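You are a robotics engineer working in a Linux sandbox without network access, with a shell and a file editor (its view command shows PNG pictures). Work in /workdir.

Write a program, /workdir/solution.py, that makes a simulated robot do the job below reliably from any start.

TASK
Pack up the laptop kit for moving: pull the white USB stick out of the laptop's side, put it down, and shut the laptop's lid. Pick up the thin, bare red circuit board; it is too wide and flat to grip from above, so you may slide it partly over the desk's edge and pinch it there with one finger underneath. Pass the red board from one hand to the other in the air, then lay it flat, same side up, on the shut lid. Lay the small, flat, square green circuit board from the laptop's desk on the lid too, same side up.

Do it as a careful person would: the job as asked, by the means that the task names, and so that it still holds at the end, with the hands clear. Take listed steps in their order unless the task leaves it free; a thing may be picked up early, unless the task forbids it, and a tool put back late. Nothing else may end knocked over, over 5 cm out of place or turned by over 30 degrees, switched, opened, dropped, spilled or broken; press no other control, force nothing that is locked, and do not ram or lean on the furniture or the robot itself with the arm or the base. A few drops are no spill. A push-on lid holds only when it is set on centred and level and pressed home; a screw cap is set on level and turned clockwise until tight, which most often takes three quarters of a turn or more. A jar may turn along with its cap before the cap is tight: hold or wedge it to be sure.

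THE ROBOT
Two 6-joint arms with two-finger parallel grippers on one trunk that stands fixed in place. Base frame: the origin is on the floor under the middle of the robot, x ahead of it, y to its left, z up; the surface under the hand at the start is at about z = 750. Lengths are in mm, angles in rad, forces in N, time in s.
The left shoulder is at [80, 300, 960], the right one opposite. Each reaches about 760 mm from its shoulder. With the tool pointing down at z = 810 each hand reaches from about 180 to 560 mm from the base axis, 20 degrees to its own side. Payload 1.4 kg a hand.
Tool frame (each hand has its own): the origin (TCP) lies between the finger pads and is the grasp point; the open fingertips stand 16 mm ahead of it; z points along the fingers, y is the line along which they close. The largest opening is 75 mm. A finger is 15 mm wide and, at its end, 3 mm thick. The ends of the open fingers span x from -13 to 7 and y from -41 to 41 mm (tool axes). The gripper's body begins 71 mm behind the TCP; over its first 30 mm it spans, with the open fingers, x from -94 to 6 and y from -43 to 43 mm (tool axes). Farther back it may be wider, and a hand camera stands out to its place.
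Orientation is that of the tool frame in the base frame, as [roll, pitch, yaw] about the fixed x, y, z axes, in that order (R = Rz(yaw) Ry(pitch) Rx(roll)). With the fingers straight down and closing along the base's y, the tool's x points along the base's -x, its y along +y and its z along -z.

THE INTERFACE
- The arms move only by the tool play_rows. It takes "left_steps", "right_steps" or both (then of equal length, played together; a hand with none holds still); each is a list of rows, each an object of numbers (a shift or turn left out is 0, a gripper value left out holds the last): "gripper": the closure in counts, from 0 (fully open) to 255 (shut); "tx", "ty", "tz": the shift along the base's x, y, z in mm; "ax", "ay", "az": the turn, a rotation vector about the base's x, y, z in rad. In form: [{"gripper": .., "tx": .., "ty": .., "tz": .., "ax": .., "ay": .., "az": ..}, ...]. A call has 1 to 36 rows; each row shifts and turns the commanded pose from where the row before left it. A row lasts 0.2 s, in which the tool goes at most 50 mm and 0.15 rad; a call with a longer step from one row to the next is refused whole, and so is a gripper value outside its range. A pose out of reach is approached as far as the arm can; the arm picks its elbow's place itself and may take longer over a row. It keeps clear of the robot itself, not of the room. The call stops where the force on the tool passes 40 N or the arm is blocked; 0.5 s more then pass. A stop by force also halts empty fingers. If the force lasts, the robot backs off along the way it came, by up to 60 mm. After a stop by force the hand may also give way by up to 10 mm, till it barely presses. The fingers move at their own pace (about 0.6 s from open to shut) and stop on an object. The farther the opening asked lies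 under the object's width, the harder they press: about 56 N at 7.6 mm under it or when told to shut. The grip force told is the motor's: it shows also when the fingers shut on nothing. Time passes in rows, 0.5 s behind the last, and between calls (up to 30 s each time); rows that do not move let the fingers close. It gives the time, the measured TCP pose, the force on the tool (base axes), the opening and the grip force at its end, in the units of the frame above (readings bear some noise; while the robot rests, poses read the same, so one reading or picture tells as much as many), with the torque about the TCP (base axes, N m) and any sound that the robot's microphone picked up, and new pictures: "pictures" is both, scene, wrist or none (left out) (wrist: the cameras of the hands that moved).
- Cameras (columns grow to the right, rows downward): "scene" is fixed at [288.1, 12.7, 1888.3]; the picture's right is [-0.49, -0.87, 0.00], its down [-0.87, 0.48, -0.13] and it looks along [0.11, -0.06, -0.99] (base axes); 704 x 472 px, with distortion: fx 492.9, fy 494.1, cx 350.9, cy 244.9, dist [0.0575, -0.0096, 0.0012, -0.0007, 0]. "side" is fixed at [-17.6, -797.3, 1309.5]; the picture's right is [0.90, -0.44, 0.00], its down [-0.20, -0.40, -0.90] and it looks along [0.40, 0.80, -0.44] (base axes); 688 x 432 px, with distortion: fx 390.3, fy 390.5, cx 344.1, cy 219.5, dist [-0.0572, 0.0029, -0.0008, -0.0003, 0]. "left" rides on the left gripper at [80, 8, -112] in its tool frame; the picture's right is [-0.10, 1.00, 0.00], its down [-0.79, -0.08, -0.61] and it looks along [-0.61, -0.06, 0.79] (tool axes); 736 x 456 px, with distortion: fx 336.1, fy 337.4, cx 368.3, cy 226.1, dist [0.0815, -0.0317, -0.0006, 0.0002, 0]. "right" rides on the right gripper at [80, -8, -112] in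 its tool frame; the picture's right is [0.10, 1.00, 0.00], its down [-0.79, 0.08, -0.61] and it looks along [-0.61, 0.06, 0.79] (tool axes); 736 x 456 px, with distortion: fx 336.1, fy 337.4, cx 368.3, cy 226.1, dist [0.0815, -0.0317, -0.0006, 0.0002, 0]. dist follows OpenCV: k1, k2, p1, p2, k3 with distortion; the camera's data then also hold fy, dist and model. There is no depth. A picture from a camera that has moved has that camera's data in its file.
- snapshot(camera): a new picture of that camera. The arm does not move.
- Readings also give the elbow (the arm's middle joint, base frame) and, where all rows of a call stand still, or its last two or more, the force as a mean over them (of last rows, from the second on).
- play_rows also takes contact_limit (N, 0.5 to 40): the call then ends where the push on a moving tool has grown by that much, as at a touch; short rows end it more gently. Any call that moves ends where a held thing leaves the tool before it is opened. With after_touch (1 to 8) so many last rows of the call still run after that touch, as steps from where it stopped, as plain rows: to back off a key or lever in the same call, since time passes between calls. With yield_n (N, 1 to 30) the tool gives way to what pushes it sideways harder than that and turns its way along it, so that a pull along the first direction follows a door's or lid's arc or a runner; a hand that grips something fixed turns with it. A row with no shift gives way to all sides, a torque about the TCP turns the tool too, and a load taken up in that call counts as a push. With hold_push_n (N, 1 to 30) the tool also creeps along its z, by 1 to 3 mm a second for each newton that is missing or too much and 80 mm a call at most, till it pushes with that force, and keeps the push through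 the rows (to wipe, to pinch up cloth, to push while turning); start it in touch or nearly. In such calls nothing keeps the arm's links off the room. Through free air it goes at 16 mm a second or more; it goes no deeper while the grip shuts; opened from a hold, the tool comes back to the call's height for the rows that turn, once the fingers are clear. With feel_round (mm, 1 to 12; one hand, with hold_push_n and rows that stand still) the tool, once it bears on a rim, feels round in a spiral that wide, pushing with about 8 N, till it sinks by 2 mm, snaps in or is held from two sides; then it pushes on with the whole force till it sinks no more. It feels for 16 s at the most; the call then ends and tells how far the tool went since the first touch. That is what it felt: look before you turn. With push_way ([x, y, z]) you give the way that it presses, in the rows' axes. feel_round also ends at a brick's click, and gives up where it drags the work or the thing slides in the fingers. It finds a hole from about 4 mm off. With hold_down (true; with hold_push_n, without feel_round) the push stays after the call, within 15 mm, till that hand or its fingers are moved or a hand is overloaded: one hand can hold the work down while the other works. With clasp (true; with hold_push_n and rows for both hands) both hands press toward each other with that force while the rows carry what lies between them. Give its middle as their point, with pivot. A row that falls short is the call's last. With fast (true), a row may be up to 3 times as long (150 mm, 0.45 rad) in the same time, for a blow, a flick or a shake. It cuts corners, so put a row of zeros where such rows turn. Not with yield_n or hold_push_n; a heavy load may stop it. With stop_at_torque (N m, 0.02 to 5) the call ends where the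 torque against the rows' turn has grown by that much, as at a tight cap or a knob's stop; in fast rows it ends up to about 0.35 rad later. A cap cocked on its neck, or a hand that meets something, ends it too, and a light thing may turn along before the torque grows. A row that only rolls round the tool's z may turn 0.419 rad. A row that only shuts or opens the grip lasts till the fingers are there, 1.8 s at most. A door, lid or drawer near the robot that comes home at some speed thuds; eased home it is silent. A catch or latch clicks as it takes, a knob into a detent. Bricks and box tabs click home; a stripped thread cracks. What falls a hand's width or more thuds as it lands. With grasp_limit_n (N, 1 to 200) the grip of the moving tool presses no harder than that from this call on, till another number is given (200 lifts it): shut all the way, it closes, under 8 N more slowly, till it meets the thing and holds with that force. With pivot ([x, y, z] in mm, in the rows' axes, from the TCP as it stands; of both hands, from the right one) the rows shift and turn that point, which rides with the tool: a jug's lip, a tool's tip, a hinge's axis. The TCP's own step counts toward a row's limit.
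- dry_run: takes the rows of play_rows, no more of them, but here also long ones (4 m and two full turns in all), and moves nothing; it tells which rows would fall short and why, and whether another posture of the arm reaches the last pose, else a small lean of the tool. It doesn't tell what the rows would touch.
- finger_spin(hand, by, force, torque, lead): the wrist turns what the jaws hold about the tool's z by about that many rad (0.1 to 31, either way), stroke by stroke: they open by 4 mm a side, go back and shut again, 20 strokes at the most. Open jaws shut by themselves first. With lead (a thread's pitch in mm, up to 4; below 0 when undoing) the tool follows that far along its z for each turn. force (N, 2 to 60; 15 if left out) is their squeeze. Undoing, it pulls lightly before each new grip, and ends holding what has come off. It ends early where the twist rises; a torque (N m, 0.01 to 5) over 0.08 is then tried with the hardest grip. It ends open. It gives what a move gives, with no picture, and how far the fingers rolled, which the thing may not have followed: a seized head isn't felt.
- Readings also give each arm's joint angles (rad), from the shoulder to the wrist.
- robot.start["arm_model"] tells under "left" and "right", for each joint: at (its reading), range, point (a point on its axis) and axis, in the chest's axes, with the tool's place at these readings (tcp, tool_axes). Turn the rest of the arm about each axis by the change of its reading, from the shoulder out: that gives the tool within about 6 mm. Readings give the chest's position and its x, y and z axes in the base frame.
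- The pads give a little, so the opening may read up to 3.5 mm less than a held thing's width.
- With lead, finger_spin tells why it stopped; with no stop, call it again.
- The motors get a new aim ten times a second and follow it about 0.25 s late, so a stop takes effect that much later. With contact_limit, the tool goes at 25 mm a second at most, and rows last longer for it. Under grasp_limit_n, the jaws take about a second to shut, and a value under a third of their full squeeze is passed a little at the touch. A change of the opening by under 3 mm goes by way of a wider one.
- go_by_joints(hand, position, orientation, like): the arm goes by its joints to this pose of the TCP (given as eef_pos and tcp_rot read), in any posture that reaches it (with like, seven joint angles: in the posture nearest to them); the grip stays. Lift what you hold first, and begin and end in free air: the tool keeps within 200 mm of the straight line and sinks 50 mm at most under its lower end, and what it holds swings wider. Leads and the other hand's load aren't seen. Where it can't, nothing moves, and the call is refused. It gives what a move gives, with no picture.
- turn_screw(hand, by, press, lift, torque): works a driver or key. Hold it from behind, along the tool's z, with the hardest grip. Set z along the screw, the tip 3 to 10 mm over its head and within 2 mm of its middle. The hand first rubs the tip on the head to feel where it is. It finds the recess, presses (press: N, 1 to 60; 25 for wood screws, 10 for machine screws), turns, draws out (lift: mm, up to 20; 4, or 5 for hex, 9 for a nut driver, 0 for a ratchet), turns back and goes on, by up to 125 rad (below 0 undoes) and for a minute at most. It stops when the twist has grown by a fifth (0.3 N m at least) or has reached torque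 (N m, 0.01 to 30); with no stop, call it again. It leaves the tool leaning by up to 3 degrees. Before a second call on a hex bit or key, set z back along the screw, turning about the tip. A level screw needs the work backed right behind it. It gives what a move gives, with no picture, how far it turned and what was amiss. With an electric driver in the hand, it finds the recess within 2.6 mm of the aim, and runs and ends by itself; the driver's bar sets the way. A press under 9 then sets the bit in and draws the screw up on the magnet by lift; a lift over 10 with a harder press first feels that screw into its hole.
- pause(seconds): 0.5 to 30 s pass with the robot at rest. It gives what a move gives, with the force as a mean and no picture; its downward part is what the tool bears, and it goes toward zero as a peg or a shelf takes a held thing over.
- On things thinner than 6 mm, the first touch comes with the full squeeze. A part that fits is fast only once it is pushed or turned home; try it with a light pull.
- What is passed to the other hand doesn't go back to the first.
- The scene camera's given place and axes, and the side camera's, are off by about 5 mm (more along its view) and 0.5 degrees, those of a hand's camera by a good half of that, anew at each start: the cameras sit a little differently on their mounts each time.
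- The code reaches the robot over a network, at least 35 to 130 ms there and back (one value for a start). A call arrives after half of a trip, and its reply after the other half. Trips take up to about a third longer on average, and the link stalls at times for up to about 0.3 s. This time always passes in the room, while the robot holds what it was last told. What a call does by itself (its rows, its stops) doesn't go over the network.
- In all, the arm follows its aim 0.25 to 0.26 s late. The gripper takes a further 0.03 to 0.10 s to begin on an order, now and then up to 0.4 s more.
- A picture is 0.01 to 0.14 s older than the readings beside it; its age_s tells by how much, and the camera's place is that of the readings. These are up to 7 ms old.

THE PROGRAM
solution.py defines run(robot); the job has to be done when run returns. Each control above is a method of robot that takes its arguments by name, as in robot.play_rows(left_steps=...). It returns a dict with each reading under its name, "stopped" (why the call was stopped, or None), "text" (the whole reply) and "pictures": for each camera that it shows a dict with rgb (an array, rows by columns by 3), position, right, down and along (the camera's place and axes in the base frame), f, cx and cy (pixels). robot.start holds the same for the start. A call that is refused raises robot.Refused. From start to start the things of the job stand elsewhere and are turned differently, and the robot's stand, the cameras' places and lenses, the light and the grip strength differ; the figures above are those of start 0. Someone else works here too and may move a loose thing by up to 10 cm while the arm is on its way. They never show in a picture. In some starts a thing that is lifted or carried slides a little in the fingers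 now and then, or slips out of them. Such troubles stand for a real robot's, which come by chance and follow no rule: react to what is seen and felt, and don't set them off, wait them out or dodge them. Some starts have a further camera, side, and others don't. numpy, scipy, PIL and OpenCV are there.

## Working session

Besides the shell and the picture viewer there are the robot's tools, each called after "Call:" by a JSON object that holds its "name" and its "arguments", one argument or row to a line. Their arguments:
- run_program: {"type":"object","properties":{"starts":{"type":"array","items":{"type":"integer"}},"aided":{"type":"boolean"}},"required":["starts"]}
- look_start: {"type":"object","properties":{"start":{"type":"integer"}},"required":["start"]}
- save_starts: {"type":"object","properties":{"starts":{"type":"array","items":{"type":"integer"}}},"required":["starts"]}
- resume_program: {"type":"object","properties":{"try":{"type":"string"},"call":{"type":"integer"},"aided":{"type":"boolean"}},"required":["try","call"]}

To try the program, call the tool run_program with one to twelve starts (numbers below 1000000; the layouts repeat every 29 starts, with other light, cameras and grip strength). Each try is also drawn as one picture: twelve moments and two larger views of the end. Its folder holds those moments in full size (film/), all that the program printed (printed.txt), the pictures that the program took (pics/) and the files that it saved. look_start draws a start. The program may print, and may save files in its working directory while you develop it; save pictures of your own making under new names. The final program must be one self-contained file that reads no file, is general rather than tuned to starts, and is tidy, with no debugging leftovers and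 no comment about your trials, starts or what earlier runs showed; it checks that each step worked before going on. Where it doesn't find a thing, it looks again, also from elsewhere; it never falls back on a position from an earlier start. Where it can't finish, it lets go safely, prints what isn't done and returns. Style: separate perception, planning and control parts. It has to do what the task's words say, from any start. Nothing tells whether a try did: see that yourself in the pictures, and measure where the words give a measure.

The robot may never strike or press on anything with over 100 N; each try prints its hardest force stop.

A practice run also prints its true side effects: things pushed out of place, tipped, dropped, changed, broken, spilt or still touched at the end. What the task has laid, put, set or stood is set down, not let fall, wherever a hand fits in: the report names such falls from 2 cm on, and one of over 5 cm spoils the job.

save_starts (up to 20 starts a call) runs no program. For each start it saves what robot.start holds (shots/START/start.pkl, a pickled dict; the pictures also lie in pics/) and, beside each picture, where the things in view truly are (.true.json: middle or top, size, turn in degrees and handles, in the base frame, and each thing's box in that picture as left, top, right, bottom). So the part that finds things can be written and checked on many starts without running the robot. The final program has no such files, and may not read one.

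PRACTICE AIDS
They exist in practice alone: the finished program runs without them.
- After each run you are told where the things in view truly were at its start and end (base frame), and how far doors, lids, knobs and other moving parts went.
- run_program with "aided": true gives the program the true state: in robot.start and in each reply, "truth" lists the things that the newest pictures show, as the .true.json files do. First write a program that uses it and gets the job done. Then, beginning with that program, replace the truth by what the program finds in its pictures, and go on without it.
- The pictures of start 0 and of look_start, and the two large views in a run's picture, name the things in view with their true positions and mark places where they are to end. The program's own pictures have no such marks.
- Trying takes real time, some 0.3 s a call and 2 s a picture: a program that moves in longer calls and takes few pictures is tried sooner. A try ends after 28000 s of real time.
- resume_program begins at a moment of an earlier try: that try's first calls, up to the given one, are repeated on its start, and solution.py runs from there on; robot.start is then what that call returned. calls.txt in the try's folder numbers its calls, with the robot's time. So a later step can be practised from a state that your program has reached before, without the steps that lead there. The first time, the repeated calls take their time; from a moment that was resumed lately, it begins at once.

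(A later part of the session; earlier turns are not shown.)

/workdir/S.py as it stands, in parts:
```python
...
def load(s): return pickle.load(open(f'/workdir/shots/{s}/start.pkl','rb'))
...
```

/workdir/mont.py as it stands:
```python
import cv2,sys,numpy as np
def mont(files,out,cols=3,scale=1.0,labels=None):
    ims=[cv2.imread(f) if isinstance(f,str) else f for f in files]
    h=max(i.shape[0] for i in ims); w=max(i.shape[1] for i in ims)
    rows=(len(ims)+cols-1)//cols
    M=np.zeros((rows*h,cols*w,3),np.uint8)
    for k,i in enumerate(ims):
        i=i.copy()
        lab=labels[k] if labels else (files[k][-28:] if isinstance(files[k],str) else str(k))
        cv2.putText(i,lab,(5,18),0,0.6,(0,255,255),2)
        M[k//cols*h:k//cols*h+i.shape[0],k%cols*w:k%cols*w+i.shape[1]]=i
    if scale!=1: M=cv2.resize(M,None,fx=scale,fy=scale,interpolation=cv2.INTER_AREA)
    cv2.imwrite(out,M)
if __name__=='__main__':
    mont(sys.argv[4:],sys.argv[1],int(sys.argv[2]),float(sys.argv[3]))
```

```bash
cd /workdir && cat src/e_grips.py
```

```text
# ======================================================================
# Planning: the desk, and where the hands go on it
# ======================================================================

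OVERHANG = 36.0
# The ys along the desk's edge at which the pinching arm may find room beside the robot's own frame.
OVERHANG_PLACES = (-425, -410, -440, -395, -455, -470)
PINCH_GAP, GIVING_GAP = 40.0, 30.0
PINCH_DIP = np.radians(27)
HANDOVER_DEPTH = 9.0
# The taking hand's leans, for each way round that it may hold the board.
HANDOVER_LEANS = {0: (0.25, 0.0), 2: (0.0, -0.2)}
# The giving hand's heading, dip and roll.
HANDOVER_ATTITUDES = np.radians([(105, 25, -12), (110, 33, -12), (100, 25, -24), (100, 33, -24),
                                 (110, 42, -20), (88, 33, -34)])
UNLOADING_ATTITUDE = np.radians((98, 25, -8))
CARRY_ROOM = 14.0
AWAY = np.array([1.0, -0.3, 0.0])


class Desk:
    """What is known of the desk and the things on it."""

    def __init__(self, keyboard):
        self.keyboard = keyboard
        self.lid_angles = [LID_STOP]
        self.edge = None
        self.boards = {}
        self.clutter = []
        self.bare_points, self.bare_room = np.zeros((0, 3)), np.zeros(0)

    def height(self):
        return self.keyboard[2, 3] - DECK_HEIGHT

    def at_port(self, out):
        """The frame of a stick's body in the middle of the laptop's left side, drawn out this far."""
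        return self.keyboard @ flat_pose((DECK_FRONT + DECK_BACK) / 2, LAPTOP_WIDTH / 2 + 5 + STICK[0] / 2 + out,
                                         -PORT_DEPTH, np.pi / 2)

    def drawn_out(self, stick):
        return place(inverse(self.at_port(0)), stick[:3, 3])[0]

    def lid_frame(self, angle):
        return self.keyboard @ pose(HINGE, turn(angle * Y))

    def lid_box(self, angle):
        return Box((-LID_LENGTH, -LAPTOP_WIDTH / 2, 0), (5, LAPTOP_WIDTH / 2, LID_THICKNESS),
                   self.lid_frame(angle))

    def on_lid(self, x=0.0, y=0.0):
        """The frame of a board that lies on the shut lid, this far from its middle."""
        return self.lid_frame(0) @ pose((x - LID_LENGTH / 2, y, LID_THICKNESS + BOARD_THICKNESS))

    def on_desk(self, x, y):
        return flat_pose(x, y, self.height() + BOARD_THICKNESS, 0)

    def inside_lid(self, points):
        """How far points are from the shut lid's rim, seen from above; below 0 outside."""
        local = place(inverse(self.on_lid()), points)[..., :2]
        return ((LID_LENGTH / 2, LAPTOP_WIDTH / 2) - abs(local)).min(-1)

    def inside_edge(self, points):
        return place(inverse(self.edge), points)[..., 0]

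    def support_under(self, points):
        return np.where(self.inside_lid(points) > 0, self.on_lid()[2, 3] - BOARD_THICKNESS, self.height())

    def is_laid(self, colour):
        """Whether a board lies on the lid with all its corners."""
        return self.inside_lid(place(self.boards[colour], corners(BOARD_SIZES[colour]))).min() > 5

    def is_hemmed_in(self, colour):
        """Whether a board beside the laptop is too near to something for a finger to fit in."""
        board = self.boards[colour]
        room = clearance(board_balls(colour, board), self.around(colour, board))
        return self.inside_lid(board[:3, 3]) < 0 and room < 26

    def overhanging(self, y):
        """The frame of the red board when it sticks out over the desk's edge."""
        along = (y - self.edge[1, 3]) / self.edge[1, 1]
        return self.edge @ pose((BOARD_SIZES["red"][0] / 2 - OVERHANG, along, BOARD_THICKNESS))

    def top(self):
        edge = flat_pose(190, 0, self.height(), 0) if self.edge is None else self.edge
        return Box((0, -1500, -100), (1500, 1500, 0), edge)

    def laptop(self):
        base = Box((DECK_FRONT, -LAPTOP_WIDTH / 2, -DECK_HEIGHT), (DECK_BACK, LAPTOP_WIDTH / 2, 0), self.keyboard)
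        return [base] + [self.lid_box(angle) for angle in self.lid_angles]

    def board_boxes(self, but=None):
        return [board_box(colour, frame) for colour, frame in self.boards.items() if colour != but]

    def tall_things(self):
        return [CROSSBAR, POST] + self.clutter

    def rising_above(self, board):
        """What is higher than a board that lies in this frame."""
        return self.tall_things() + (self.laptop() if self.inside_lid(board[:3, 3]) < 0 else [])

    def around(self, colour, board):
        """What a hand must keep clear of while it holds a board that lies in this frame."""
        return self.rising_above(board) + self.board_boxes(colour)

    def below(self, colour):
        """What a board must be carried over."""
        return [self.top()] + self.laptop() + self.clutter + self.board_boxes(colour)

    def everything(self):
        return [CROSSBAR, POST] + self.below(None)

    def map_things(self, points, bare, covered):
        """Keep the bare places of a grid, and take wide unknown things to be as high as a mouse."""
        step = points[1, 0, 0] - points[0, 0, 0]
        on_desk = self.inside_edge(points) > 0
        known = np.min([box.distance(points) - 45 for box in self.laptop()]
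                       + [box.distance(points) - 12 for box in self.board_boxes()], 0) < 0
        room = step * cv2.distanceTransform(np.pad(bare & on_desk, 1).astype(np.uint8), cv2.DIST_L2, 5)[1:-1, 1:-1]
        self.bare_points, self.bare_room = points[room > 0], room[room > 0]
        wide = cv2.morphologyEx((covered & on_desk & ~known).astype(np.uint8), cv2.MORPH_OPEN,
                                np.ones((int(20 / step),) * 2))
        count, labels = cv2.connectedComponents(wide)
        self.clutter = [Box(points[labels == k].min(0), points[labels == k].max(0) + 42 * Z)
                        for k in range(1, count)]


def stick_grip(stick):
    """The tool over the stick's outer end, with its camera toward the laptop."""
    return stick @ pose((13, 0, FINGERTIP[2] - STICK_THICKNESS - 2.5), DOWN)


def lid_hook(desk, angle, radius):
    """The left tool's pose whose shut fingers reach round the lid's side and lie against its back."""
    lid, box, fingers = desk.lid_frame(angle), desk.lid_box(angle), finger_balls(0)
    dip = np.interp(angle, np.radians([30, 100]), np.radians([75, 5]))
    axes = desk.keyboard[:3, :3] @ turn(np.radians(41) * Z) @ turn((dip - np.pi / 2) * X) @ DOWN
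    tool = pose(place(lid, (-radius, LAPTOP_WIDTH / 2 - 32, 90)), axes)
    for _ in range(20):
        tool = shifted(tool, -clearance(moved_balls(tool, fingers), [box]) * lid[:3, 2])
    return tool


def plan_lid(body, desk):
    """The poses that bring the fingers from beside the open lid to behind it, and those that shut it."""
    def poses(radius):
        arc = [lid_hook(desk, angle, radius) for angle in np.linspace(LID_STOP, 0, 23)]
        behind = shifted(arc[0], 12 * desk.lid_frame(LID_STOP)[:3, 2])
        return [behind @ pose(-95 * Z), behind] + arc

    best = best_of([poses(radius) for radius in (185, 170, 155)],
                   lambda path: comfort(body, path, desk.tall_things(), enough=12), "shut the lid")
    return best[:2], best[2:]


def aligned(board, like):
    """A board's frame, or the same turned by half a turn, whichever is nearer to another frame."""
    return board if board[:3, 0] @ like[:3, 0] > 0 else board @ flat_pose(0, 0, 0, np.pi)


class EdgeGrip:
    """A way to hold a board from above, with a finger at each of two opposite edges."""

    def __init__(self, colour, quarters=0, lean=0.0, along=0.0, depth=BOARD_THICKNESS + 0.5, push=AWAY):
        """The tips reach this deep below the top face, this far along the edges from their middle."""
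        self.push = push
        self.width, self.depth, self.quarters = BOARD_SIZES[colour][1 - quarters % 2], depth, quarters
        self.opening = min(self.width + 20, FULL_GAP)
        height = FINGERTIP[2] - depth + 7 * abs(np.sin(lean))
        upright = flat_pose(along, 0, height, quarters * np.pi / 2) @ pose(axes=DOWN)
        self.on_board = pivoted(upright, FINGERTIP[2] * Z, lean * Y)

    def tool(self, board):
        return board @ self.on_board

    def approach(self, board):
        """The poses that bring the open fingers round the board.

        Where it is nearly as wide as their opening, the hand leans: one finger comes down well
        beside the board and slides up against it, and as the hand then straightens, the other
        finger has all the spare room to itself. The first finger is the one that faces along push.
        """
        grip, spare, up = self.tool(board), (self.opening - self.width) / 2, (self.depth + 9) * board[:3, 2]
        if spare > 6:
            return [shifted(grip, up), grip]
        side = -1 if grip[:3, 1] @ self.push > 0 else 1
        tip, lean = (0, side * self.opening / 2, FINGERTIP[2]), side * (self.depth + 7) / self.opening * X

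        def at(outside, lean):
            return pivoted(grip @ pose(side * (outside - spare) * Y), tip, lean)

        return [shifted(at(8, lean), up), shifted(at(8, lean), Z), shifted(at(-4, lean), Z), at(-5, 0 * lean)]


def plan_pick(body, desk, colour):
    """The edge grip with most room for a board where it lies."""
    board, sizes = desk.boards[colour], BOARD_SIZES[colour]

    def score(grip):
        poses = grip.approach(board) + [shifted(grip.tool(board), 38 * Z)]
        return comfort(body.opened(grip.opening), poses, desk.around(colour, board), enough=15)

    options = [EdgeGrip(colour, quarters, lean) for lean in (0.0, 0.2, -0.2, 0.4) for quarters in (0, 2, 1, 3)
               if sizes[1 - quarters % 2] < FULL_GAP]
    return best_of(options, score, f"take the {colour} board")


def plan_lay(body, desk, colour, in_hand, start, places):
    """The frame, at one of these places, in which the hand can best lay the board that it holds."""
    def score(board):
        tool = board @ inverse(in_hand)
        room = min(comfort(body, [tool, tool @ pose(-40 * Z)], desk.around(colour, board), enough=20),
                   clearance(board_balls(colour, board), desk.board_boxes(colour)))
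        if room > 0:
            room = min(room, 5 + comfort(body, between(start, tool, 5), [CROSSBAR, POST]))
        return room - abs(wrap(yaw_of(tool) - np.pi))

    options = [spot @ flat_pose(0, 0, 0, yaw) for spot in places for yaw in np.arange(8) * np.pi / 4]
    return best_of(options, score, f"lay the {colour} board")


def raised_clear(hand, tool, boxes):
    """A pose raised until the hand's balls pass over the boxes."""
    while clearance(moved_balls(tool, hand), boxes) < CARRY_ROOM:
        tool = shifted(tool, 2 * Z)
    return tool


def low_line(hand, start, end, boxes):
    """Poses that carry a hand's balls from one pose to another, no higher than the boxes need."""
    length = np.linalg.norm(difference(start, end)[:2])
    tools = between(start, end, int(length / 12) + 4)
    parts = np.linspace(0, 1, len(tools))
    lowest = min(start[2, 3], end[2, 3])
    heights = [raised_clear(hand, shifted(tool, (lowest - tool[2, 3]) * Z), boxes)[2, 3] for tool in tools]
    heights = (np.array(heights) - 0.7 * length * abs(parts - parts[:, None])).max(1)
    return [shifted(tool, (height - tool[2, 3]) * Z) for tool, height in zip(tools, heights)] + [end]


def slide_line(start, end):
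    """A board's frames on its way over the desk; it turns in the middle part of the way."""
    change = difference(start, end)
    return [nudged(start, change * np.repeat([part, ramp(part, 0.1, 0.9)], 3)) for part in np.linspace(0, 1, 11)]


def level_tool(position, heading, dip, roll=0.0):
    """The right tool pointing along a heading and a little downward, one finger above the other."""
    return pose(position, turn((heading - np.pi / 2) * Z) @ turn(-(dip + np.pi / 2) * X) @ turn(roll * Z))


class Pinch:
    """The poses for pinching the overhanging board from its right side."""

    def __init__(self, desk, board, heading, dip):
        self.board, self.dip = aligned(board, desk.edge), dip
        rim = place(inverse(desk.edge) @ self.board, (-30, -BOARD_SIZES["red"][1] / 2, -BOARD_THICKNESS / 2))
        point = place(desk.edge, (-20, rim[1] + 10, rim[2]))
        self.before = level_tool(point - 30 * desk.edge[:3, 1], heading, dip + 0.26, -0.08)
        self.around = level_tool(point, heading, dip)
        self.lifted = shifted(self.around, 32 * Z)
        self.over_desk = level_tool(point + desk.edge[:3, :3] @ (70, 40, 50), heading, dip, -0.16)
        self.in_hand = inverse(level_tool(point, heading, 0)) @ self.board

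    def room(self, body, desk):
        poses = [self.before, self.around] + between(self.lifted, self.over_desk, 4)
        body = body.opened(PINCH_GAP)
        return min(comfort(body, poses, desk.tall_things(), enough=20), 15 + comfort(body, poses[:2], [desk.top()]))


def plan_pinch(body, desk, boards):
    """The pinch with enough room that is nearest to the best dip, for any of these places of the board."""
    options = [Pinch(desk, board, heading, dip) for board in boards
               for dip in np.radians([16, 20, 24, 28, 33]) for heading in np.radians([82, 74, 90])]
    return best_of(options, lambda pinch: pinch.room(body, desk) - 25 * abs(pinch.dip - PINCH_DIP),
                   "pinch the red board")


class Slide:
    """A way to bring the red board from where it lies to its place over the desk's edge."""

    def __init__(self, grip, start, goal):
        self.grip = grip
        self.boards = slide_line(start, goal)
        self.turning = abs(difference(start, goal)[5])
        self.tools = [self.grip.tool(board) for board in self.boards]

    def swept(self):
        """The balls of the board and the fingers' ends along the way."""
        tips = finger_balls(FULL_GAP + 12)
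        tips = tips[tips[:, 2] > -15]
        return np.vstack([board_balls("red", board) for board in self.boards]
                         + [moved_balls(tool, tips) for tool in self.tools])


def plan_slide(body, desk, goal):
    """Which way round to take the red board so that the hand can bring it to its goal."""
    board = desk.boards["red"]

    def score(slide):
        poses = slide.grip.approach(slide.boards[0]) + slide.tools
        room = comfort(body.opened(FULL_GAP), poses, desk.rising_above(board), enough=18)
        return room * (1 - 0.05 * slide.turning)

    options = [Slide(EdgeGrip("red", lean=lean, push=push), board @ flat_pose(0, 0, 0, yaw), goal)
               for lean in (0.2, 0.0) for push in (AWAY, -AWAY) for yaw in (0, np.pi)]
    return best_of(options, score, "slide the red board")


def free_spot(desk, keep_off):
    """A bare place for the green board, near to where it lies and away from some balls."""
    points = desk.bare_points
    if len(points):
        room = np.minimum(desk.bare_room, cdist(points[:, :2], keep_off[:, :2]).min(1) - 15)
        stretch = np.linalg.norm(points[:, :2] - (60, -300), axis=1)
        score = (np.minimum(room, 52) - 0.04 * np.linalg.norm(points - desk.boards["green"][:3, 3], axis=1)
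                 - np.maximum(abs(stretch - 350) - 90, 0))
        if room[score.argmax()] > 38:
            return desk.on_desk(*points[score.argmax(), :2])
    raise Trouble("there is no bare place on the desk")


def plan_pull(body, desk, colour):
    """The poses between which the shut fingertips draw a board from where it lies to a bare place."""
    start, size = desk.boards[colour][:3, 3], BOARD_SIZES[colour]
    spots = desk.bare_points[desk.bare_room > np.hypot(*size) / 2 - 5]
    options = []
    for spot in spots[np.argsort(np.linalg.norm(spots - start, axis=1))][:480:24]:
        way = (spot - start) * [1, 1, 0]
        for yaw in (0, 0.8, -0.8, 1.6, -1.6):
            end = desk.on_desk(*spot[:2]) @ flat_pose(0, 0, FINGERTIP[2], yaw) @ pose(axes=DOWN)
            options.append((shifted(end, -way), end))

    def score(line):
        room = comfort(body.opened(0), between(*line, 6), desk.tall_things() + desk.laptop(), enough=15)
        return room / (np.linalg.norm(difference(*line)) + 100)

    return best_of(options, score, f"pull the {colour} board clear")


def plan_taking(taker, desk, board, giver_balls, giver_tool, ways_round=(0, 2)):
    """The taking hand's best grip on the red board, beside the giving fingers, and its room."""
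    along = np.clip(place(inverse(board), giver_tool[:3, 3])[0] + 38, -20, 30)
    taker, best = taker.opened(FULL_GAP), (None, 0.0)
    for quarters, lean in [(quarters, lean) for quarters in ways_round for lean in HANDOVER_LEANS[quarters]]:
        grip = EdgeGrip("red", quarters, lean, along, HANDOVER_DEPTH)
        poses = [grip.tool(board) @ pose(-50 * Z)] + grip.approach(board)[1::2]
        room = comfort(taker, poses, [CROSSBAR, POST] + desk.below("red"), giver_balls, enough=18, least=best[1])
        if room > best[1]:
            best = (grip, room)
    return best


def held_out(giver, desk, in_hand, ys, attitudes):
    """Poses of the pinching tool that hold the red board low over the desk."""
    hand = np.vstack([giver.opened(GIVING_GAP).hand(), giver.load])
    for inside, y, attitude in itertools.product((70, 95, 125), ys, attitudes):
        tool = level_tool((0, 0, 0), *attitude)
        middle = place(desk.edge, (inside, y - desk.edge[1, 3], 30))
        yield raised_clear(hand, shifted(tool, middle - (tool @ in_hand)[:3, 3]), desk.below("red"))


def plan_unloading(giver, desk, start, in_hand):
    """The pinching tool's pose over a free place, with room to draw the lower finger out from under the board."""
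    def score(tool):
        low, spot = shifted(tool, -CARRY_ROOM * Z), desk.on_desk(*(tool @ in_hand)[:2, 3])
        return min(clearance(np.c_[[spot[:3, 3]], 60], desk.around("red", spot)), desk.inside_edge(spot[:3, 3]) - 60,
                   comfort(giver, between(start, tool, 6)[1:] + [low, low @ pose(-40 * Z)], [CROSSBAR, POST]))

    return max([start, *held_out(giver, desk, in_hand, (-380, -340, -300, -260), [UNLOADING_ATTITUDE])], key=score)


def plan_handover(giver, taker, desk, start, in_hand, tried):
    """The giving tool's pose, low over the desk, in which the other hand can take the board.

    The board slopes toward the other arm, which could not reach so far with its hand upright.
    Places that were tried in vain are left out.
    """
    opened = giver.opened(GIVING_GAP)
    options = [tool for tool in held_out(giver, desk, in_hand, (-275, -245, -215), HANDOVER_ATTITUDES)
               if all(np.linalg.norm(difference(tool, earlier)[:2]) > 15 for earlier in tried)]

    def score(tool):
        board = tool @ in_hand
        room = min(comfort(opened, [tool, tool @ pose(-50 * Z)], [CROSSBAR, POST], enough=30) - 12,
                   1.5 * comfort(giver, between(start, tool, 9)[1:], [CROSSBAR, POST]))
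        if room > 0:
            balls = opened.balls(posture_for(giver.model, tool))
            room = min(room, plan_taking(taker, desk, board, balls, tool)[1])
        return room * board[2, 2] / (board[2, 3] - desk.height() + 40)

    return best_of(options, score, "pass the board")
```

```bash
cd /workdir && cat src/f_control.py src/g_look.py
```

```text
# ======================================================================
# Control
# ======================================================================

FRICTION_LAG = np.radians([0.09, 0.55, 0.44, 0.2, 0.3, 0.22])
ROW_LIMIT = 36
GRIP_FORCE = 35.0


def thinned(poses, step):
    """Poses along a path, one for each row, starting and ending gently."""
    changes = np.array([difference(a, b) for a, b in zip(poses, poses[1:])])
    lengths = np.maximum(np.linalg.norm(changes[:, :3], axis=1), 290 * np.linalg.norm(changes[:, 3:], axis=1))
    marks = np.r_[0, np.cumsum(lengths + 1e-9)]
    for count in itertools.count(1):
        ranks = np.arange(count)
        paces = np.minimum(0.4 + 0.3 * np.minimum(ranks, ranks[::-1]), 1.0)
        if paces.sum() * step >= marks[-1]:
            break
    places = np.interp(np.cumsum(paces) / paces.sum() * marks[-1], marks, np.arange(len(marks)))
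    before = np.minimum(places.astype(int), len(changes) - 1)
    return [nudged(poses[k], changes[k] * (at - k)) for k, at in zip(before, places)]


class Arm:
    """Moves one arm in true poses, making up for its errors and its joints' friction."""

    def __init__(self, robot, side):
        self.robot, self.side = robot, side
        self.model = ArmModel(robot.start, side)
        self.body = Body(self.model, side)
        self.partner, self.held, self.in_hand = None, None, None
        self.note(robot.start)
        self.forget_aim()

    def note(self, reply):
        self.reply = reply
        self.readings = np.array(reply[self.side + "_joint angles"], float)[JOINTS]
        self.gap = reply[self.side + "_finger_gap"]
        self.body.set_gap(self.gap)

    def forget_aim(self):
        """Take the arm's command to lie where the arm is, as it does after a stop."""
        self.aim, self.command = self.readings.copy(), self.readings.copy()
        self.heading, self.trim, self.command_known = np.zeros(6), np.zeros(6), False

    def fix_command(self):
        """In free air, put the command at a known place."""
        if not self.command_known:
            here, readings = self.model.read_pose(self.readings), self.readings
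            self.note(self.robot.go_by_joints(
                hand=self.side, position=here[:3, 3].tolist(), like=np.insert(readings, 2, 0).tolist(),
                orientation=Rotation.from_matrix(here[:3, :3]).as_euler("xyz").tolist()))
            self.aim, self.command, self.command_known = readings.copy(), readings.copy(), True

    def joints(self):
        return self.model.true_joints(self.readings)

    def aimed_joints(self):
        return self.model.true_joints(self.aim)

    def tool(self):
        return self.model.tool(self.joints())

    def aimed_tool(self):
        return self.model.tool(self.aimed_joints())

    def load_frame(self):
        return self.tool() @ self.in_hand

    def balls(self):
        return self.body.balls(self.joints())

    def play(self, rows, **options):
        for first in range(0, len(rows), ROW_LIMIT):
            self.note(self.robot.play_rows(**{self.side + "_steps": rows[first:first + ROW_LIMIT]}, **options))
            self.partner.note(self.reply)
            if self.reply["stopped"] or "out of reach" in self.reply["text"]:
                self.forget_aim()
                raise Trouble(f"the {self.side} hand was stopped: {self.reply['stopped'] or 'out of reach'}")

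    def play_commands(self, commands, step, **options):
        start = self.model.read_pose(self.command)
        poses = [start] + thinned([start] + [self.model.read_pose(c) for c in commands], step)
        self.command = commands[-1]
        self.play([dict(zip(("tx", "ty", "tz", "ax", "ay", "az"), difference(a, b).tolist()))
                   for a, b in zip(poses, poses[1:])], **options)

    def follow(self, path, step=36.0, **options):
        """Go through postures, each joint's command leading it by what its friction holds back."""
        commands = []
        for joints in path:
            aim = self.model.readings_for(joints)
            self.heading = np.clip(self.heading + (aim - self.aim) / 0.001, -1, 1)
            self.aim = aim
            commands.append(aim + FRICTION_LAG * self.heading + self.trim)
        self.play_commands(commands, step, **options)

    def miss(self):
        """How far the tool is from its aim."""
        return difference(self.tool(), self.aimed_tool())

    def settle(self, tolerance=1.5):
        """In free air, approach the aim anew until the tool is there."""
        trim = self.trim.copy()
        for _ in range(5):
            if np.linalg.norm(self.miss()[:3]) < tolerance:
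                return
            error = np.clip(self.aim - self.readings, -0.02, 0.02)
            self.trim += 0.25 * error
            self.heading = np.clip(self.heading + error / 0.008, -1, 1)
            self.play_commands([self.aim + FRICTION_LAG * self.heading + self.trim], 30.0)
        if np.linalg.norm(self.miss()[:3]) > 6:
            self.trim = trim
            raise Trouble(f"something holds the {self.side} hand back")

    def glide(self, *targets, step=20.0, **options):
        """Take the tool through poses along straight lines."""
        path = straight_line(self.model, self.aimed_joints(), targets, min(step, 8.0), give=0.12)
        if path is None:
            raise Trouble(f"the {self.side} hand cannot reach its place")
        self.follow(path, step, **options)

    def ease_to(self, target):
        """Glide to a pose, a little higher if the fingertips drag on the desk and lag behind."""
        for lift in (0, 1.3, 2.6):
            self.glide(shifted(target, lift * Z), step=5)
            if np.linalg.norm(self.miss()[:2]) < 4:
                return

    def press_along(self, shift):
        """Come down on what lies below, and draw it along under a light push."""
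        count = int(np.linalg.norm(shift) / 6) + 1
        rows = [{}] * 14 + [{"tx": shift[0] / count, "ty": shift[1] / count}] * count
        self.play(rows, hold_push_n=4, push_way=[0, 0, -1])
        self.forget_aim()

    def route_to(self, target, boxes):
        """Postures that take the tool to a pose, clear of the boxes and the other arm, or None."""
        self.fix_command()
        goal = posture_for(self.model, target)
        if goal is None:
            return None
        return find_route(self.body, self.aimed_joints(), goal, boxes, self.partner.balls())

    def travel(self, target, boxes):
        route = self.route_to(target, boxes)
        if route is None:
            raise Trouble(f"there is no clear way for the {self.side} hand")
        self.follow(route)

    def set_gap(self, gap):
        self.play([{"gripper": float(np.clip(255 * (1 - gap / FULL_GAP), 0, 255))}], grasp_limit_n=GRIP_FORCE)

    def grip(self, name, width):
        """Close the fingers on a thing of this width, and check that they hold it."""
        self.set_gap(width - 10)
        self.held = (name, width)
        self.check_hold()

    def holds(self):
        return self.held is not None and max(self.held[1] - 5, 2) < self.gap < self.held[1] + 3

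    def check_hold(self):
        if not self.holds():
            raise Trouble(f"the {self.side} hand does not hold the {self.held[0]}")

    def release(self, gap=FULL_GAP):
        self.held, self.body.load = None, np.zeros((0, 4))
        self.set_gap(gap)

    def look(self):
        """The hand camera's view, without the hand's own parts."""
        self.play([{}], pictures="wrist")
        tool, fingers, roots = self.tool(), self.body.fingers[:, :3], finger_balls(FULL_GAP)[:, :3]
        view = View(self.reply["pictures"][self.side], tool @ self.model.mount)
        roots = roots[roots[:, 2] == roots[:, 2].min()]
        for part in (fingers[fingers[:, 1] > 0], fingers[fingers[:, 1] < 0], np.vstack([roots, roots - 35 * Z])):
            view.hide(place(tool, part))
        return view


# ======================================================================
# Looking about
# ======================================================================

# Places for the left hand from which its camera sees the keyboard: the tool's offset from
# the keyboard's middle, its roll, and its lean about x and y. The right hand mirrors them.
KEYBOARD_VIEWS = [(-140, 230, 100, 0.7, -0.8, 0.0), (-80, 80, 120, 1.1, -0.5, -0.8),
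                  (-80, 120, 90, 0.4, 0.6, -0.6), (-20, 150, 100, -0.6, -0.7, 0.0),
                  (-20, 220, 80, -0.9, -0.7, -0.6), (-140, 120, 100, -1.8, 0.5, -0.4),
                  (-30, 120, 90, 1.4, -0.6, 0.2)]
# Places for the right hand from which its camera sees the desk's right part, and further ones,
# which take in the lid too: the tool's x and y, its heading and its forward lean.
DESK_VIEWS = [(250, -340, 0, 0), (335, -340, 0, 0), (400, -340, 0, 0.15)]
FURTHER_VIEWS = [(320, -470, 0.4, 0), (320, -230, -0.4, 0), (340, -150, 0.9, 0.45), (410, -200, 1.3, 0.45)]
# The part of the desk that is searched for the boards: its middle, and its reach from there.
SEARCH_MIDDLE, SEARCH_REACH = (365, -305), (165, 305)
LEVEL_KEYBOARD = [20, 20, 1e-3, 1e-3, 1e-3, 0.1]


class Lookout:
    """Moves the cameras about and keeps the record of the desk up to date."""

    def __init__(self, robot, left, right):
        self.robot, self.left, self.right = robot, left, right
        self.desk = Desk(flat_pose(470, 0, NOMINAL_DESK + DECK_HEIGHT, 0))
        self.outlines, self.patterns = {}, {colour: [] for colour in BOARD_SIZES}

    def park(self, arm):
        target = pose((330, 330 * SIDE_SIGN[arm.side], self.desk.height() + 150), DOWN)
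        if abs(difference(arm.tool(), target) / np.repeat([10, 0.1], 3)).max() > 1:
            arm.travel(target, self.desk.everything())

    def fixed_view(self, camera):
        return View(self.robot.snapshot(camera=camera)["pictures"][camera])

    def find_laptop(self):
        for camera in ("scene", "side", "left", "right"):
            if camera in self.robot.start["pictures"]:
                outline = find_keyboard(self.fixed_view(camera), self.desk.keyboard, (200, 250), 0.5, LEVEL_KEYBOARD)
                if outline is not None:
                    return outline.frame
        raise Trouble("the laptop's keyboard is not seen")

    def tour_keyboard(self, arm):
        """The hand camera's views of the keyboard, each with the joints' readings."""
        sign, shots = SIDE_SIGN[arm.side], []
        arm.set_gap(FULL_GAP)
        for x, y, z, roll, lean_x, lean_y in KEYBOARD_VIEWS:
            axes = turn((sign * lean_x, lean_y, 0)) @ turn(sign * roll * Z) @ DOWN
            route = arm.route_to(pose(self.desk.keyboard[:3, 3] + (x, sign * y, z), axes), self.desk.everything())
            if route is not None:
                arm.follow(route)
                shots.append((arm.look(), arm.readings))
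        self.park(arm)
        return shots

    def sight_fingers(self, arm, views, calibration):
        """Give the calibration the fingertips as the hand's camera sees them."""
        view = View(self.robot.start["pictures"][arm.side], arm.model.mount)
        brightest = finger_silhouette(views + [view])
        for tip in (FINGERTIP, FINGERTIP * [1, -1, 1]):
            pixel = find_fingertip(brightest, view.project(tip))
            if pixel is not None:
                calibration.add_fingertip(arm.side, tip, view.bearings(pixel)[0])

    def calibrate(self):
        """Find where the laptop truly is, and with it the errors of both arms."""
        desk, arms = self.desk, (self.left, self.right)
        desk.keyboard = self.find_laptop()
        shots = {arm: self.tour_keyboard(arm) for arm in arms}
        calibration = Calibration({arm.side: arm.model for arm in arms}, desk.keyboard)
        for arm in arms:
            self.sight_fingers(arm, [view for view, _ in shots[arm]], calibration)
        for reach, yaw_range, freedom in (((60, 60), 0.15, [20, 20, 20, 0.1, 0.1, 0.1]),
                                          ((9, 9), 0.0, [4, 4, 4, 0.015, 0.015, 0.015])):
            calibration.sightings = []
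            for arm in arms:
                for view, readings in shots[arm]:
                    view.frame = arm.model.tool(arm.model.true_joints(readings)) @ arm.model.mount
                    outline = find_keyboard(view, calibration.keyboard, reach, yaw_range, freedom)
                    if outline is not None:
                        calibration.add_keyboard(arm.side, readings, outline.rays)
            calibration.fit_without_strays()
        if min(calibration.count(arm.side) for arm in arms) < 4:
            raise Trouble("the hands' cameras did not see the keyboard well enough")
        desk.keyboard = calibration.keyboard

    def find_stick(self):
        """The stick's frame, in its port or on the desk beside the laptop."""
        arm, desk = self.left, self.desk
        arm.set_gap(FULL_GAP)
        for out, height in ((10, 45), (50, 70), (-20, 90)):
            arm.travel(shifted(stick_grip(desk.at_port(out)), height * Z), desk.everything())
            stick = find_stick(arm.look(), desk.at_port(30), (45, 90), 0.5)
            if stick is not None:
                return stick
        raise Trouble("the white stick is not seen")

    def keyboard_shows(self):
        return find_keyboard(self.fixed_view("scene"), self.desk.keyboard, (30, 30), 0.05, LEVEL_KEYBOARD) is not None

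    def spot_board(self, view, colour):
        """The outline of a board that lies flat on the desk or on the lid, or None."""
        desk = self.desk
        for level, reach, on_lid in ((desk.on_desk(*SEARCH_MIDDLE), SEARCH_REACH, False),
                                     (desk.on_lid(), (125, 180), True)):
            outline = find_board(view, colour, level, reach)
            if outline is not None and (desk.inside_lid(outline.frame[:3, 3]) > 0) == on_lid:
                return outline
        return None

    def survey(self, *wanted):
        """Find the boards, the desk's edge and the bare places on the desk's right part."""
        arm, desk = self.right, self.desk
        views, seen = [], set()
        arm.set_gap(FULL_GAP)
        for x, y, heading, lean in DESK_VIEWS + FURTHER_VIEWS:
            axes = turn(heading * Z) @ turn(-lean * Y) @ DOWN
            arm.travel(pose((x, y, desk.height() + 205), axes), desk.everything())
            views.append(arm.look())
            for colour in BOARD_SIZES:
                outline = self.spot_board(views[-1], colour)
                if outline is not None:
                    if outline.outweighs(self.outlines.get(colour)):
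                        self.outlines[colour] = outline
                    desk.boards[colour] = self.outlines[colour].frame
                    seen.add(colour)
            if desk.edge is None:
                front = desk.keyboard[0, 3] + DECK_FRONT
                desk.edge = find_desk_edge(views[-1], desk.height(), (175, front - 30), (-560, -150))
            missing = [f"the {colour} board" for colour in wanted if colour not in seen]
            missing += ["the desk's edge"] * (desk.edge is None)
            if len(views) >= len(DESK_VIEWS) and not missing and all(self.outlines[c].is_whole() for c in wanted):
                break
        if missing:
            raise Trouble(f"{missing[0]} is not seen")
        self.map_desk(views)
        return views

    def map_desk(self, views):
        points = grid_points(np.arange(180, 640, 4.0), np.arange(-660, -60, 4.0)) + self.desk.height() * Z
        self.desk.map_things(points, *find_clutter(views, points))

    def glimpse(self, colour):
        """Find roughly where a board is, even if it leans on something; whether it is seen."""
        views, plane = self.survey(), shifted(self.desk.on_desk(*SEARCH_MIDDLE), 4 * Z)
        finds = [search_board(view, colour, plane, SEARCH_REACH) for view in views]
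        rough, fit = max(finds, key=lambda find: find[1])
        if fit > LEAST_FIT:
            self.desk.boards[colour] = rough
            self.map_desk(views)
        return fit > LEAST_FIT

    def still_there(self, colour):
        """Whether the scene camera shows a board where it was last seen."""
        return search_board(self.fixed_view("scene"), colour, self.desk.boards[colour], (20, 20))[1] > LEAST_FIT

    def check_board(self, arm, colour, expected):
        """Measure from close by a board that should lie in this frame."""
        view = arm.look()
        outline = find_board(view, colour, expected, (30, 30))
        if outline is None:
            raise Trouble(f"the {colour} board is not where it should be")
        self.patterns[colour].append(pattern_strength(view, outline))
        self.outlines[colour], self.desk.boards[colour] = outline, aligned(outline.frame, expected)
        return self.desk.boards[colour]

    def turned_over(self, colour):
        """Whether a board last showed another face than at first: one is printed, the other plain."""
        ends = self.patterns[colour][:1] + self.patterns[colour][-1:]
        return bool(ends) and max(ends) > 3.5 * min(ends)
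```

```bash
cd /workdir && cat src/h_job.py
```

```text
# ======================================================================
# The job
# ======================================================================

ATTEMPTS = 8
STICK_OUT = 45.0
# A board is slid this lightly, so that it does not catch in the gap between two desks.
SKIM = 5.0


class Job:
    """The steps. Each one checks its result, and can be begun anew from wherever things stand."""

    def __init__(self, robot):
        self.robot = robot
        self.left, self.right = Arm(robot, "left"), Arm(robot, "right")
        self.left.partner, self.right.partner = self.right, self.left
        self.lookout = Lookout(robot, self.left, self.right)
        self.desk = self.lookout.desk
        self.offers, self.pinched = [], False

    def unplug_stick(self):
        arm, desk = self.left, self.desk
        stick = self.lookout.find_stick()
        if desk.drawn_out(stick) < STICK_OUT / 2:
            grip, outward = stick_grip(stick), desk.keyboard[:3, 1]
            arm.set_gap(STICK[1] + 22)
            arm.glide(shifted(grip, 22 * Z))
            arm.settle()
            arm.glide(grip, step=8)
            arm.grip("white stick", STICK[1])
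            for pull in (20, 32, 44, 56):
                arm.glide(shifted(grip, pull * outward), step=4)
                if difference(grip, arm.tool())[:3] @ outward > 18:
                    break
            else:
                raise Trouble("the stick does not come out")
            arm.glide(shifted(grip, STICK_OUT * outward), step=6)
            self.set_down(arm)
            if desk.drawn_out(self.lookout.find_stick()) < STICK_OUT / 2:
                raise Trouble("the stick is still at its port")

    def shut_lid(self):
        arm, desk = self.left, self.desk
        arm.set_gap(0)
        (beside, behind), arc = plan_lid(arm.body, desk)
        arm.travel(beside, desk.everything())
        arm.glide(behind)
        desk.lid_angles = np.linspace(0, LID_STOP, 7)
        arm.glide(*arc[:-2], step=12)
        arm.glide(*arc[-2:], shifted(arc[-1], -13 * Z), step=5)
        ajar = self.height_above_support(arm)
        arm.glide(shifted(arc[-1], 60 * Z))
        if abs(ajar) > 6:
            raise Trouble("the fingers did not come to rest on a shut lid")
        desk.lid_angles = [0.0]
        self.lookout.park(arm)
        if self.lookout.keyboard_shows():
            desk.lid_angles = np.linspace(0, LID_STOP, 7)
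            raise Trouble("the lid is still open")

    def pass_red(self):
        """Take up the red board with the right hand and give it to the left."""
        if not self.pinched:
            self.lookout.survey("red", "green")
            self.slide_red()
            self.pinch_red()
        self.hand_over()

    def slide_red(self):
        arm, desk = self.right, self.desk
        goal = plan_pinch(arm.body, desk, [desk.overhanging(y) for y in OVERHANG_PLACES]).board
        slide = plan_slide(arm.body, desk, goal)
        if clearance(slide.swept(), desk.board_boxes("red")) < 12:
            spot = free_spot(desk, slide.swept())
            self.pick_up(arm, "green")
            self.put_down(arm, "green", [spot])
        board = self.take(arm, "red", slide.grip, slide.boards[0])
        if desk.inside_lid(board[:3, 3]) > 0:
            self.carry(arm, "red", slide.grip.tool(goal))
        else:
            arm.glide(*[shifted(tool, SKIM * Z) for tool in Slide(slide.grip, board, goal).tools], step=10)
        arm.settle()
        self.set_down(arm, opening=False)
        arm.check_hold()
        self.let_go(arm)
        self.lookout.check_board(arm, "red", goal)

    def pinch_red(self):
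        arm, desk = self.right, self.desk
        if not 5 < desk.inside_edge(desk.boards["red"][:3, 3]) < 22:
            raise Trouble("the red board does not overhang as it should")
        pinch = plan_pinch(arm.body, desk, [desk.boards["red"]])
        arm.set_gap(PINCH_GAP)
        arm.travel(pinch.before, desk.everything())
        arm.settle()
        arm.glide(pinch.around, step=10)
        arm.glide(shifted(pinch.around, 4 * Z), step=10)
        arm.grip("red board", BOARD_THICKNESS)
        self.note_load(arm, "red", pinch.in_hand)
        arm.glide(pinch.lifted, pinch.over_desk, step=12)
        arm.check_hold()
        self.pinched = True

    def hand_over(self):
        giver, taker, desk = self.right, self.left, self.desk
        offer = plan_handover(giver.body, taker.body, desk, giver.aimed_tool(), giver.in_hand, self.offers)
        self.offers.append(offer)
        self.carry(giver, "red", offer)
        taker.set_gap(FULL_GAP)
        grip = self.taking_grip((0, 2))
        taker.travel(grip.tool(giver.load_frame()) @ pose(-50 * Z), desk.everything())
        outline = find_board(taker.look(), "red", giver.load_frame(), (30, 30), IN_THE_AIR)
        giver.check_hold()
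        if outline is None:
            raise Trouble("the left hand does not see the red board")
        board = aligned(outline.frame, giver.load_frame())
        self.note_load(giver, "red", inverse(giver.tool()) @ board)
        grip = self.taking_grip([grip.quarters])
        self.close_on(taker, "red", grip, board)
        giver.check_hold()
        giver.release(GIVING_GAP)
        self.pinched = False
        giver.glide(giver.aimed_tool() @ pose(-50 * Z), step=12)

    def unpinch(self):
        """Lay the pinched board back on the desk."""
        arm = self.right
        self.carry(arm, "red", plan_unloading(arm.body, self.desk, arm.aimed_tool(), arm.in_hand))
        self.set_down(arm)

    def taking_grip(self, ways_round):
        giver = self.right
        balls = giver.body.opened(GIVING_GAP).balls(giver.joints())
        grip, _ = plan_taking(self.left.body, self.desk, giver.load_frame(), balls, giver.tool(), ways_round)
        if grip is None:
            raise Trouble("there is no room for the left hand to take the board")
        return grip

    def lay_board(self, arm, colour):
        """Lay a board on the hand's own half of the lid."""
        desk, sign = self.desk, SIDE_SIGN[arm.side]
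        if not arm.holds() and not self.pinched:
            self.lookout.park(self.left)
            self.lookout.survey(colour)
            if desk.is_laid(colour):
                return
            if colour == "green" or desk.inside_lid(desk.boards[colour][:3, 3]) > 0:
                self.lookout.park(arm.partner)
                self.pick_up(arm, colour)
        if not arm.holds():
            self.pass_red()
        self.put_down(arm, colour, [desk.on_lid(x, sign * y) for y in (55, 100, 15) for x in (-15, -45)])
        if not desk.is_laid(colour):
            raise Trouble(f"the {colour} board does not lie on the lid")

    def finish(self):
        """Take the hands away, and see that both boards have stayed on the lid."""
        for arm, colour in ((self.left, "red"), (self.right, "green")):
            self.park_hands()
            if colour not in self.desk.boards or not (self.desk.is_laid(colour) and self.lookout.still_there(colour)):
                self.lay_board(arm, colour)
                self.park_hands()

    def pull_clear(self, colour):
        """Draw a board away from what it leans on or lies against, so that it can be gripped."""
        arm, desk = self.right, self.desk
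        if self.lookout.glimpse(colour) and desk.is_hemmed_in(colour):
            start, end = plan_pull(arm.body, desk, colour)
            arm.set_gap(0)
            arm.travel(shifted(start, 45 * Z), desk.everything())
            arm.glide(shifted(start, 28 * Z))
            arm.settle()
            arm.press_along(difference(start, end)[:2])
            arm.glide(shifted(arm.tool(), 50 * Z), step=12)

    def park_hands(self):
        for arm in (self.left, self.right):
            self.lookout.park(arm)

    def take(self, arm, colour, grip, expected):
        """Go to a board that lies in about this frame, measure it and grip it."""
        arm.set_gap(FULL_GAP)
        arm.travel(shifted(grip.tool(expected), 38 * Z), self.desk.everything())
        board = self.lookout.check_board(arm, colour, expected)
        change = difference(expected, board)
        if np.linalg.norm(change[:3]) > 15 or abs(change[5]) > 0.2:
            raise Trouble(f"the {colour} board has moved")
        self.close_on(arm, colour, grip, board)
        return board

    def close_on(self, arm, colour, grip, board):
        first, *others, last = grip.approach(board)
        if grip.opening < FULL_GAP:
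            arm.set_gap(grip.opening)
        arm.glide(first)
        arm.settle()
        for tool in others:
            arm.ease_to(tool)
        arm.glide(last, step=5)
        arm.grip(f"{colour} board", grip.width)
        self.note_load(arm, colour, inverse(grip.on_board))

    def note_load(self, arm, colour, in_hand):
        arm.in_hand, arm.body.load = in_hand, board_balls(colour, in_hand)
        self.desk.boards.pop(colour, None)

    def pick_up(self, arm, colour):
        """Grip a board, and draw it off the laptop's side if it could catch there as it rises."""
        desk = self.desk
        board = self.take(arm, colour, plan_pick(arm.body, desk, colour), desk.boards[colour])
        if desk.inside_lid(board[:3, 3]) < 0 and clearance(board_balls(colour, board), desk.laptop()) < 12:
            outward = unit((board[:3, 3] - desk.keyboard[:3, 3]) * [1, 1, 0])
            arm.glide(shifted(arm.aimed_tool(), 18 * outward + 3 * Z), step=6)

    def carry(self, arm, colour, target):
        arm.glide(*low_line(arm.body.hand(), arm.aimed_tool(), target, self.desk.below(colour)), step=16)
        arm.check_hold()

    def put_down(self, arm, colour, places):
        board = plan_lay(arm.body, self.desk, colour, arm.in_hand, arm.aimed_tool(), places)
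        self.carry(arm, colour, shifted(board @ inverse(arm.in_hand), 14 * Z))
        self.set_down(arm)
        self.lookout.check_board(arm, colour, board)

    def height_above_support(self, arm, tool=None):
        """How far the fingers and their load are above the desk or the lid."""
        balls = moved_balls(arm.tool() if tool is None else tool, arm.body.hand())
        return (balls[:, 2] - balls[:, 3] - self.desk.support_under(balls[:, :3])).min()

    def set_down(self, arm, opening=True):
        """Lower what a hand holds until it or the fingers bear on what is below."""
        tool = arm.aimed_tool()
        arm.glide(shifted(tool, -(self.height_above_support(arm, tool) + 2) * Z), step=5)
        if opening:
            self.let_go(arm)

    def let_go(self, arm):
        arm.release(min(arm.gap + 18, FULL_GAP))
        tool = arm.aimed_tool()
        arm.glide(tool @ pose(-12 * Z), step=6)
        arm.glide(tool @ pose(-40 * Z))
        arm.set_gap(FULL_GAP)

    def recover(self, keep_pinch):
        """Bring the hands back to their parking places; a pinched board may be kept for another attempt."""
        self.pinched = self.pinched and self.right.holds()
        for arm in (self.left, self.right):
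            if arm is self.right and self.pinched and keep_pinch:
                continue
            try:
                if arm is self.right and self.pinched:
                    self.unpinch()
                elif arm.holds() and not self.pinched:
                    self.set_down(arm, opening=False)
                if clearance(arm.balls(), self.desk.everything(), arm.partner.balls()) < 25:
                    self.let_go(arm)
                arm.release()
                self.lookout.park(arm)
            except (Trouble, self.robot.Refused) as trouble:
                print(f"The {arm.side} hand stays where it is: {trouble}.")
        self.pinched = self.pinched and self.right.holds()

    def attempt(self, step, colour=None):
        """Try a step until it works. After every second failure its board is looked at afresh."""
        for failures in range(ATTEMPTS):
            try:
                if colour and failures and failures % 2 == 0 and not self.pinched:
                    self.pull_clear(colour)
                step()
                return True
            except (Trouble, self.robot.Refused) as trouble:
                print(f"Trouble: {trouble}.")
                self.recover(keep_pinch=failures % 2 == 0)
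        return False


def run(robot):
    job = Job(robot)
    steps = [("find the laptop", job.lookout.calibrate, None),
             ("unplug the white stick and put it down", job.unplug_stick, None),
             ("shut the lid", job.shut_lid, None),
             ("pick up the red board and pass it to the other hand", job.pass_red, "red"),
             ("lay the red board on the lid", lambda: job.lay_board(job.left, "red"), "red"),
             ("lay the green board on the lid", lambda: job.lay_board(job.right, "green"), "green"),
             ("take the hands away", job.finish, None)]
    for done, (_, step, colour) in enumerate(steps):
        if not job.attempt(step, colour):
            print("Not done: " + "; ".join(name for name, _, _ in steps[done:]) + ".")
            return
    turned = [f"lay the {colour} board same side up" for colour in BOARD_SIZES if job.lookout.turned_over(colour)]
    print("Not done: " + "; ".join(turned) + "." if turned else "The laptop kit is packed.")
```

```bash
cd /workdir && ls shots | head -50 && python3 - <<'E'
import json,glob
import numpy as np
rows={}
for f in sorted(glob.glob('shots/*/pics/*scene.true.json')):
    d=json.load(open(f))
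    things=d if isinstance(d,list) else d.get('things',d)
    for t in things:
        p=t.get('middle') or t.get('top')
        rows.setdefault(t['name'],[]).append(p)
for k,v in rows.items():
    v=np.array(v,float); print(k,len(v),v.min(0),v.max(0))
E
```

```text
0
1
10
11
12
13
14
15
16
17
18
19
2
20
21
22
23
24
25
26
27
28
29
3
30
31
32
33
34
35
36
37
38
39
4
5
6
7
8
9
white usb stick 40 nan nan
laptop lid 40 nan nan
bare circuit board 40 nan nan
laptop 40 nan nan
control board 40 nan nan
mouse receiver 40 nan nan
phone lead 40 nan nan
programmer lead 40 nan nan
laptop charging plug 40 nan nan
upload key 38 nan nan
phone lead plug 35 nan nan
mouse 40 nan nan
phone charger 39 nan nan
phone lead connector 38 nan nan
mouse wheel 13 nan nan
plain power strip 31 nan nan
chip programmer 33 nan nan
laptop power key 9 nan nan
laptop mains plug 3 nan nan
laptop charging lead 1 nan nan
```

View /workdir/start0/pics/000_scene.png

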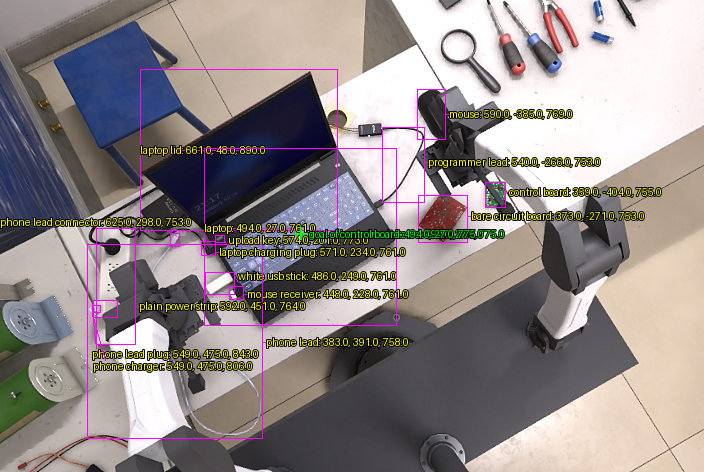

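```bash
cd /workdir && head -c 700 shots/0/pics/*scene.true.json; echo; ls runs | tail -15; cat t80.py; cat L.sh
```

```text
{"time_s": 0.0, "things": [{"name": "white usb stick", "centre": [486.0, 249.0, 761.0], "size": [24.0, 9.0, 62.0], "yaw": 3.0, "tilt": 90, "foot_top_z": [756.0, 765.0], "box": [205, 272, 234, 294]}, {"name": "laptop lid", "centre": [661.0, 48.0, 890.0], "handles": [[700.0, 50.0, 1002.0]], "moves": "turns", "axis": [-0.06, 1.0, 0.0], "pivot": [617.0, 45.0, 775.0], "now": 109.0, "shut_open": [0.0, 109.0], "box": [140, 69, 337, 230]}, {"name": "bare circuit board", "centre": [373.0, -271.0, 753.0], "size": [100.0, 70.0, 6.0], "yaw": -64.0, "tilt": 0, "foot_top_z": [750.0, 756.0], "box": [418, 195, 467, 242]}, {"name": "laptop", "centre": [494.0, 27.0, 761.0], "size": [256.0, 22.0, 382.0], "yaw"
033_start2020
033_start2021
033_start2022
033_start2023
033_start2024
034_start2013
034_start2016
035_start2011
035_start2013
035_start2016
035_start2017
036_start2013
036_start2016
036_start2019
036_start2020
import sys,glob,cv2,numpy as np
from mont import mont
ims,labs=[],[]
for d in sys.argv[2:]:
    fs=sorted(glob.glob(d+'/pics/*_left.png'))
    im=cv2.imread(fs[-1]); ims.append(im[0:300,190:560]); labs.append(d.split('start')[-1]+' '+fs[-1][-12:-9])
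mont(ims,sys.argv[1],6,0.62,labs)
#!/bin/bash
# short log of a try
grep -v "tour_keyboard\|truth laptop lid\|/settle \|set_gap tool.*gap 7[45]" runs/$1/log.txt | sed 's/_run_code\///; s/  */ /g' | cut -c1-${2:-170}
```

```bash
cd /workdir && python3 - <<'E'
import json,glob
import numpy as np
rows={}
for f in sorted(glob.glob('shots/*/pics/*scene.true.json')):
    for t in json.load(open(f))['things']:
        rows.setdefault(t['name'],[]).append(t['centre'])
for k,v in rows.items():
    v=np.array(v,float); print(k,len(v),v.min(0),v.max(0))
E
grep -h "" runs/036_start2020/printed.txt | head -20; ls runs/036_start2020 runs/036_start2020/pics | head -80
```

```text
white usb stick 40 [436. 199. 761.] [486. 299. 761.]
laptop lid 40 [611.  -2. 890.] [661.  98. 890.]
bare circuit board 40 [ 251. -414.  753.] [ 420. -194.  753.]
laptop 40 [444. -23. 761.] [494.  77. 761.]
control board 40 [ 247. -450.  755.] [ 469. -256.  755.]
mouse receiver 40 [398. 178. 761.] [448. 278. 761.]
phone lead 40 [333. 341. 758.] [383. 441. 758.]
programmer lead 40 [ 490. -316.  753.] [ 540. -216.  753.]
laptop charging plug 40 [521. 184. 761.] [571. 284. 761.]
upload key 38 [524. 151. 773.] [574. 251. 773.]
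phone lead plug 35 [499. 425. 843.] [549. 525. 843.]
mouse 40 [ 540. -435.  769.] [ 590. -335.  769.]
phone charger 39 [499. 425. 806.] [549. 525. 806.]
phone lead connector 38 [575. 248. 753.] [625. 348. 753.]
mouse wheel 13 [ 571. -385.  773.] [ 621. -335.  773.]
plain power strip 31 [542. 401. 764.] [592. 501. 764.]
chip programmer 33 [ 585. -276.  756.] [ 635. -176.  756.]
laptop power key 9 [ 543. -164.  773.] [ 593. -164.  773.]
laptop mains plug 3 [619. 364. 803.] [669. 364. 803.]
laptop charging lead 1 [671. 286. 770.] [671. 286. 770.]
Trouble: injected.
Trouble: injected.
Trouble: the green board is not where it should be.
The laptop kit is packed.
runs/036_start2020:
calls.txt
film
film.png
log.txt
pics
printed.txt
rec.pkl
solution.py

runs/036_start2020/pics:
000_left.json
000_left.png
000_right.json
000_right.png
000_scene.json
000_scene.png
000_side.json
000_side.png
001_scene.json
001_scene.png
005_left.json
005_left.png
008_left.json
008_left.png
011_left.json
011_left.png
014_left.json
014_left.png
016_left.json
016_left.png
019_left.json
019_left.png
022_left.json
022_left.png
028_right.json
028_right.png
031_right.json
031_right.png
033_right.json
033_right.png
036_right.json
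036_right.png
039_right.json
039_right.png
042_right.json
042_right.png
045_right.json
045_right.png
050_left.json
050_left.png
070_left.json
070_left.png
082_scene.json
082_scene.png
085_right.json
085_right.png
087_right.json
087_right.png
090_right.json
090_right.png
092_right.json
092_right.png
096_right.json
096_right.png
111_right.json
111_right.png
114_right.json
114_right.png
132_right.json
132_right.png
159_right.json
159_right.png
161_right.json
161_right.png
163_right.json
163_right.png
166_right.json
166_right.png
169_right.json
```

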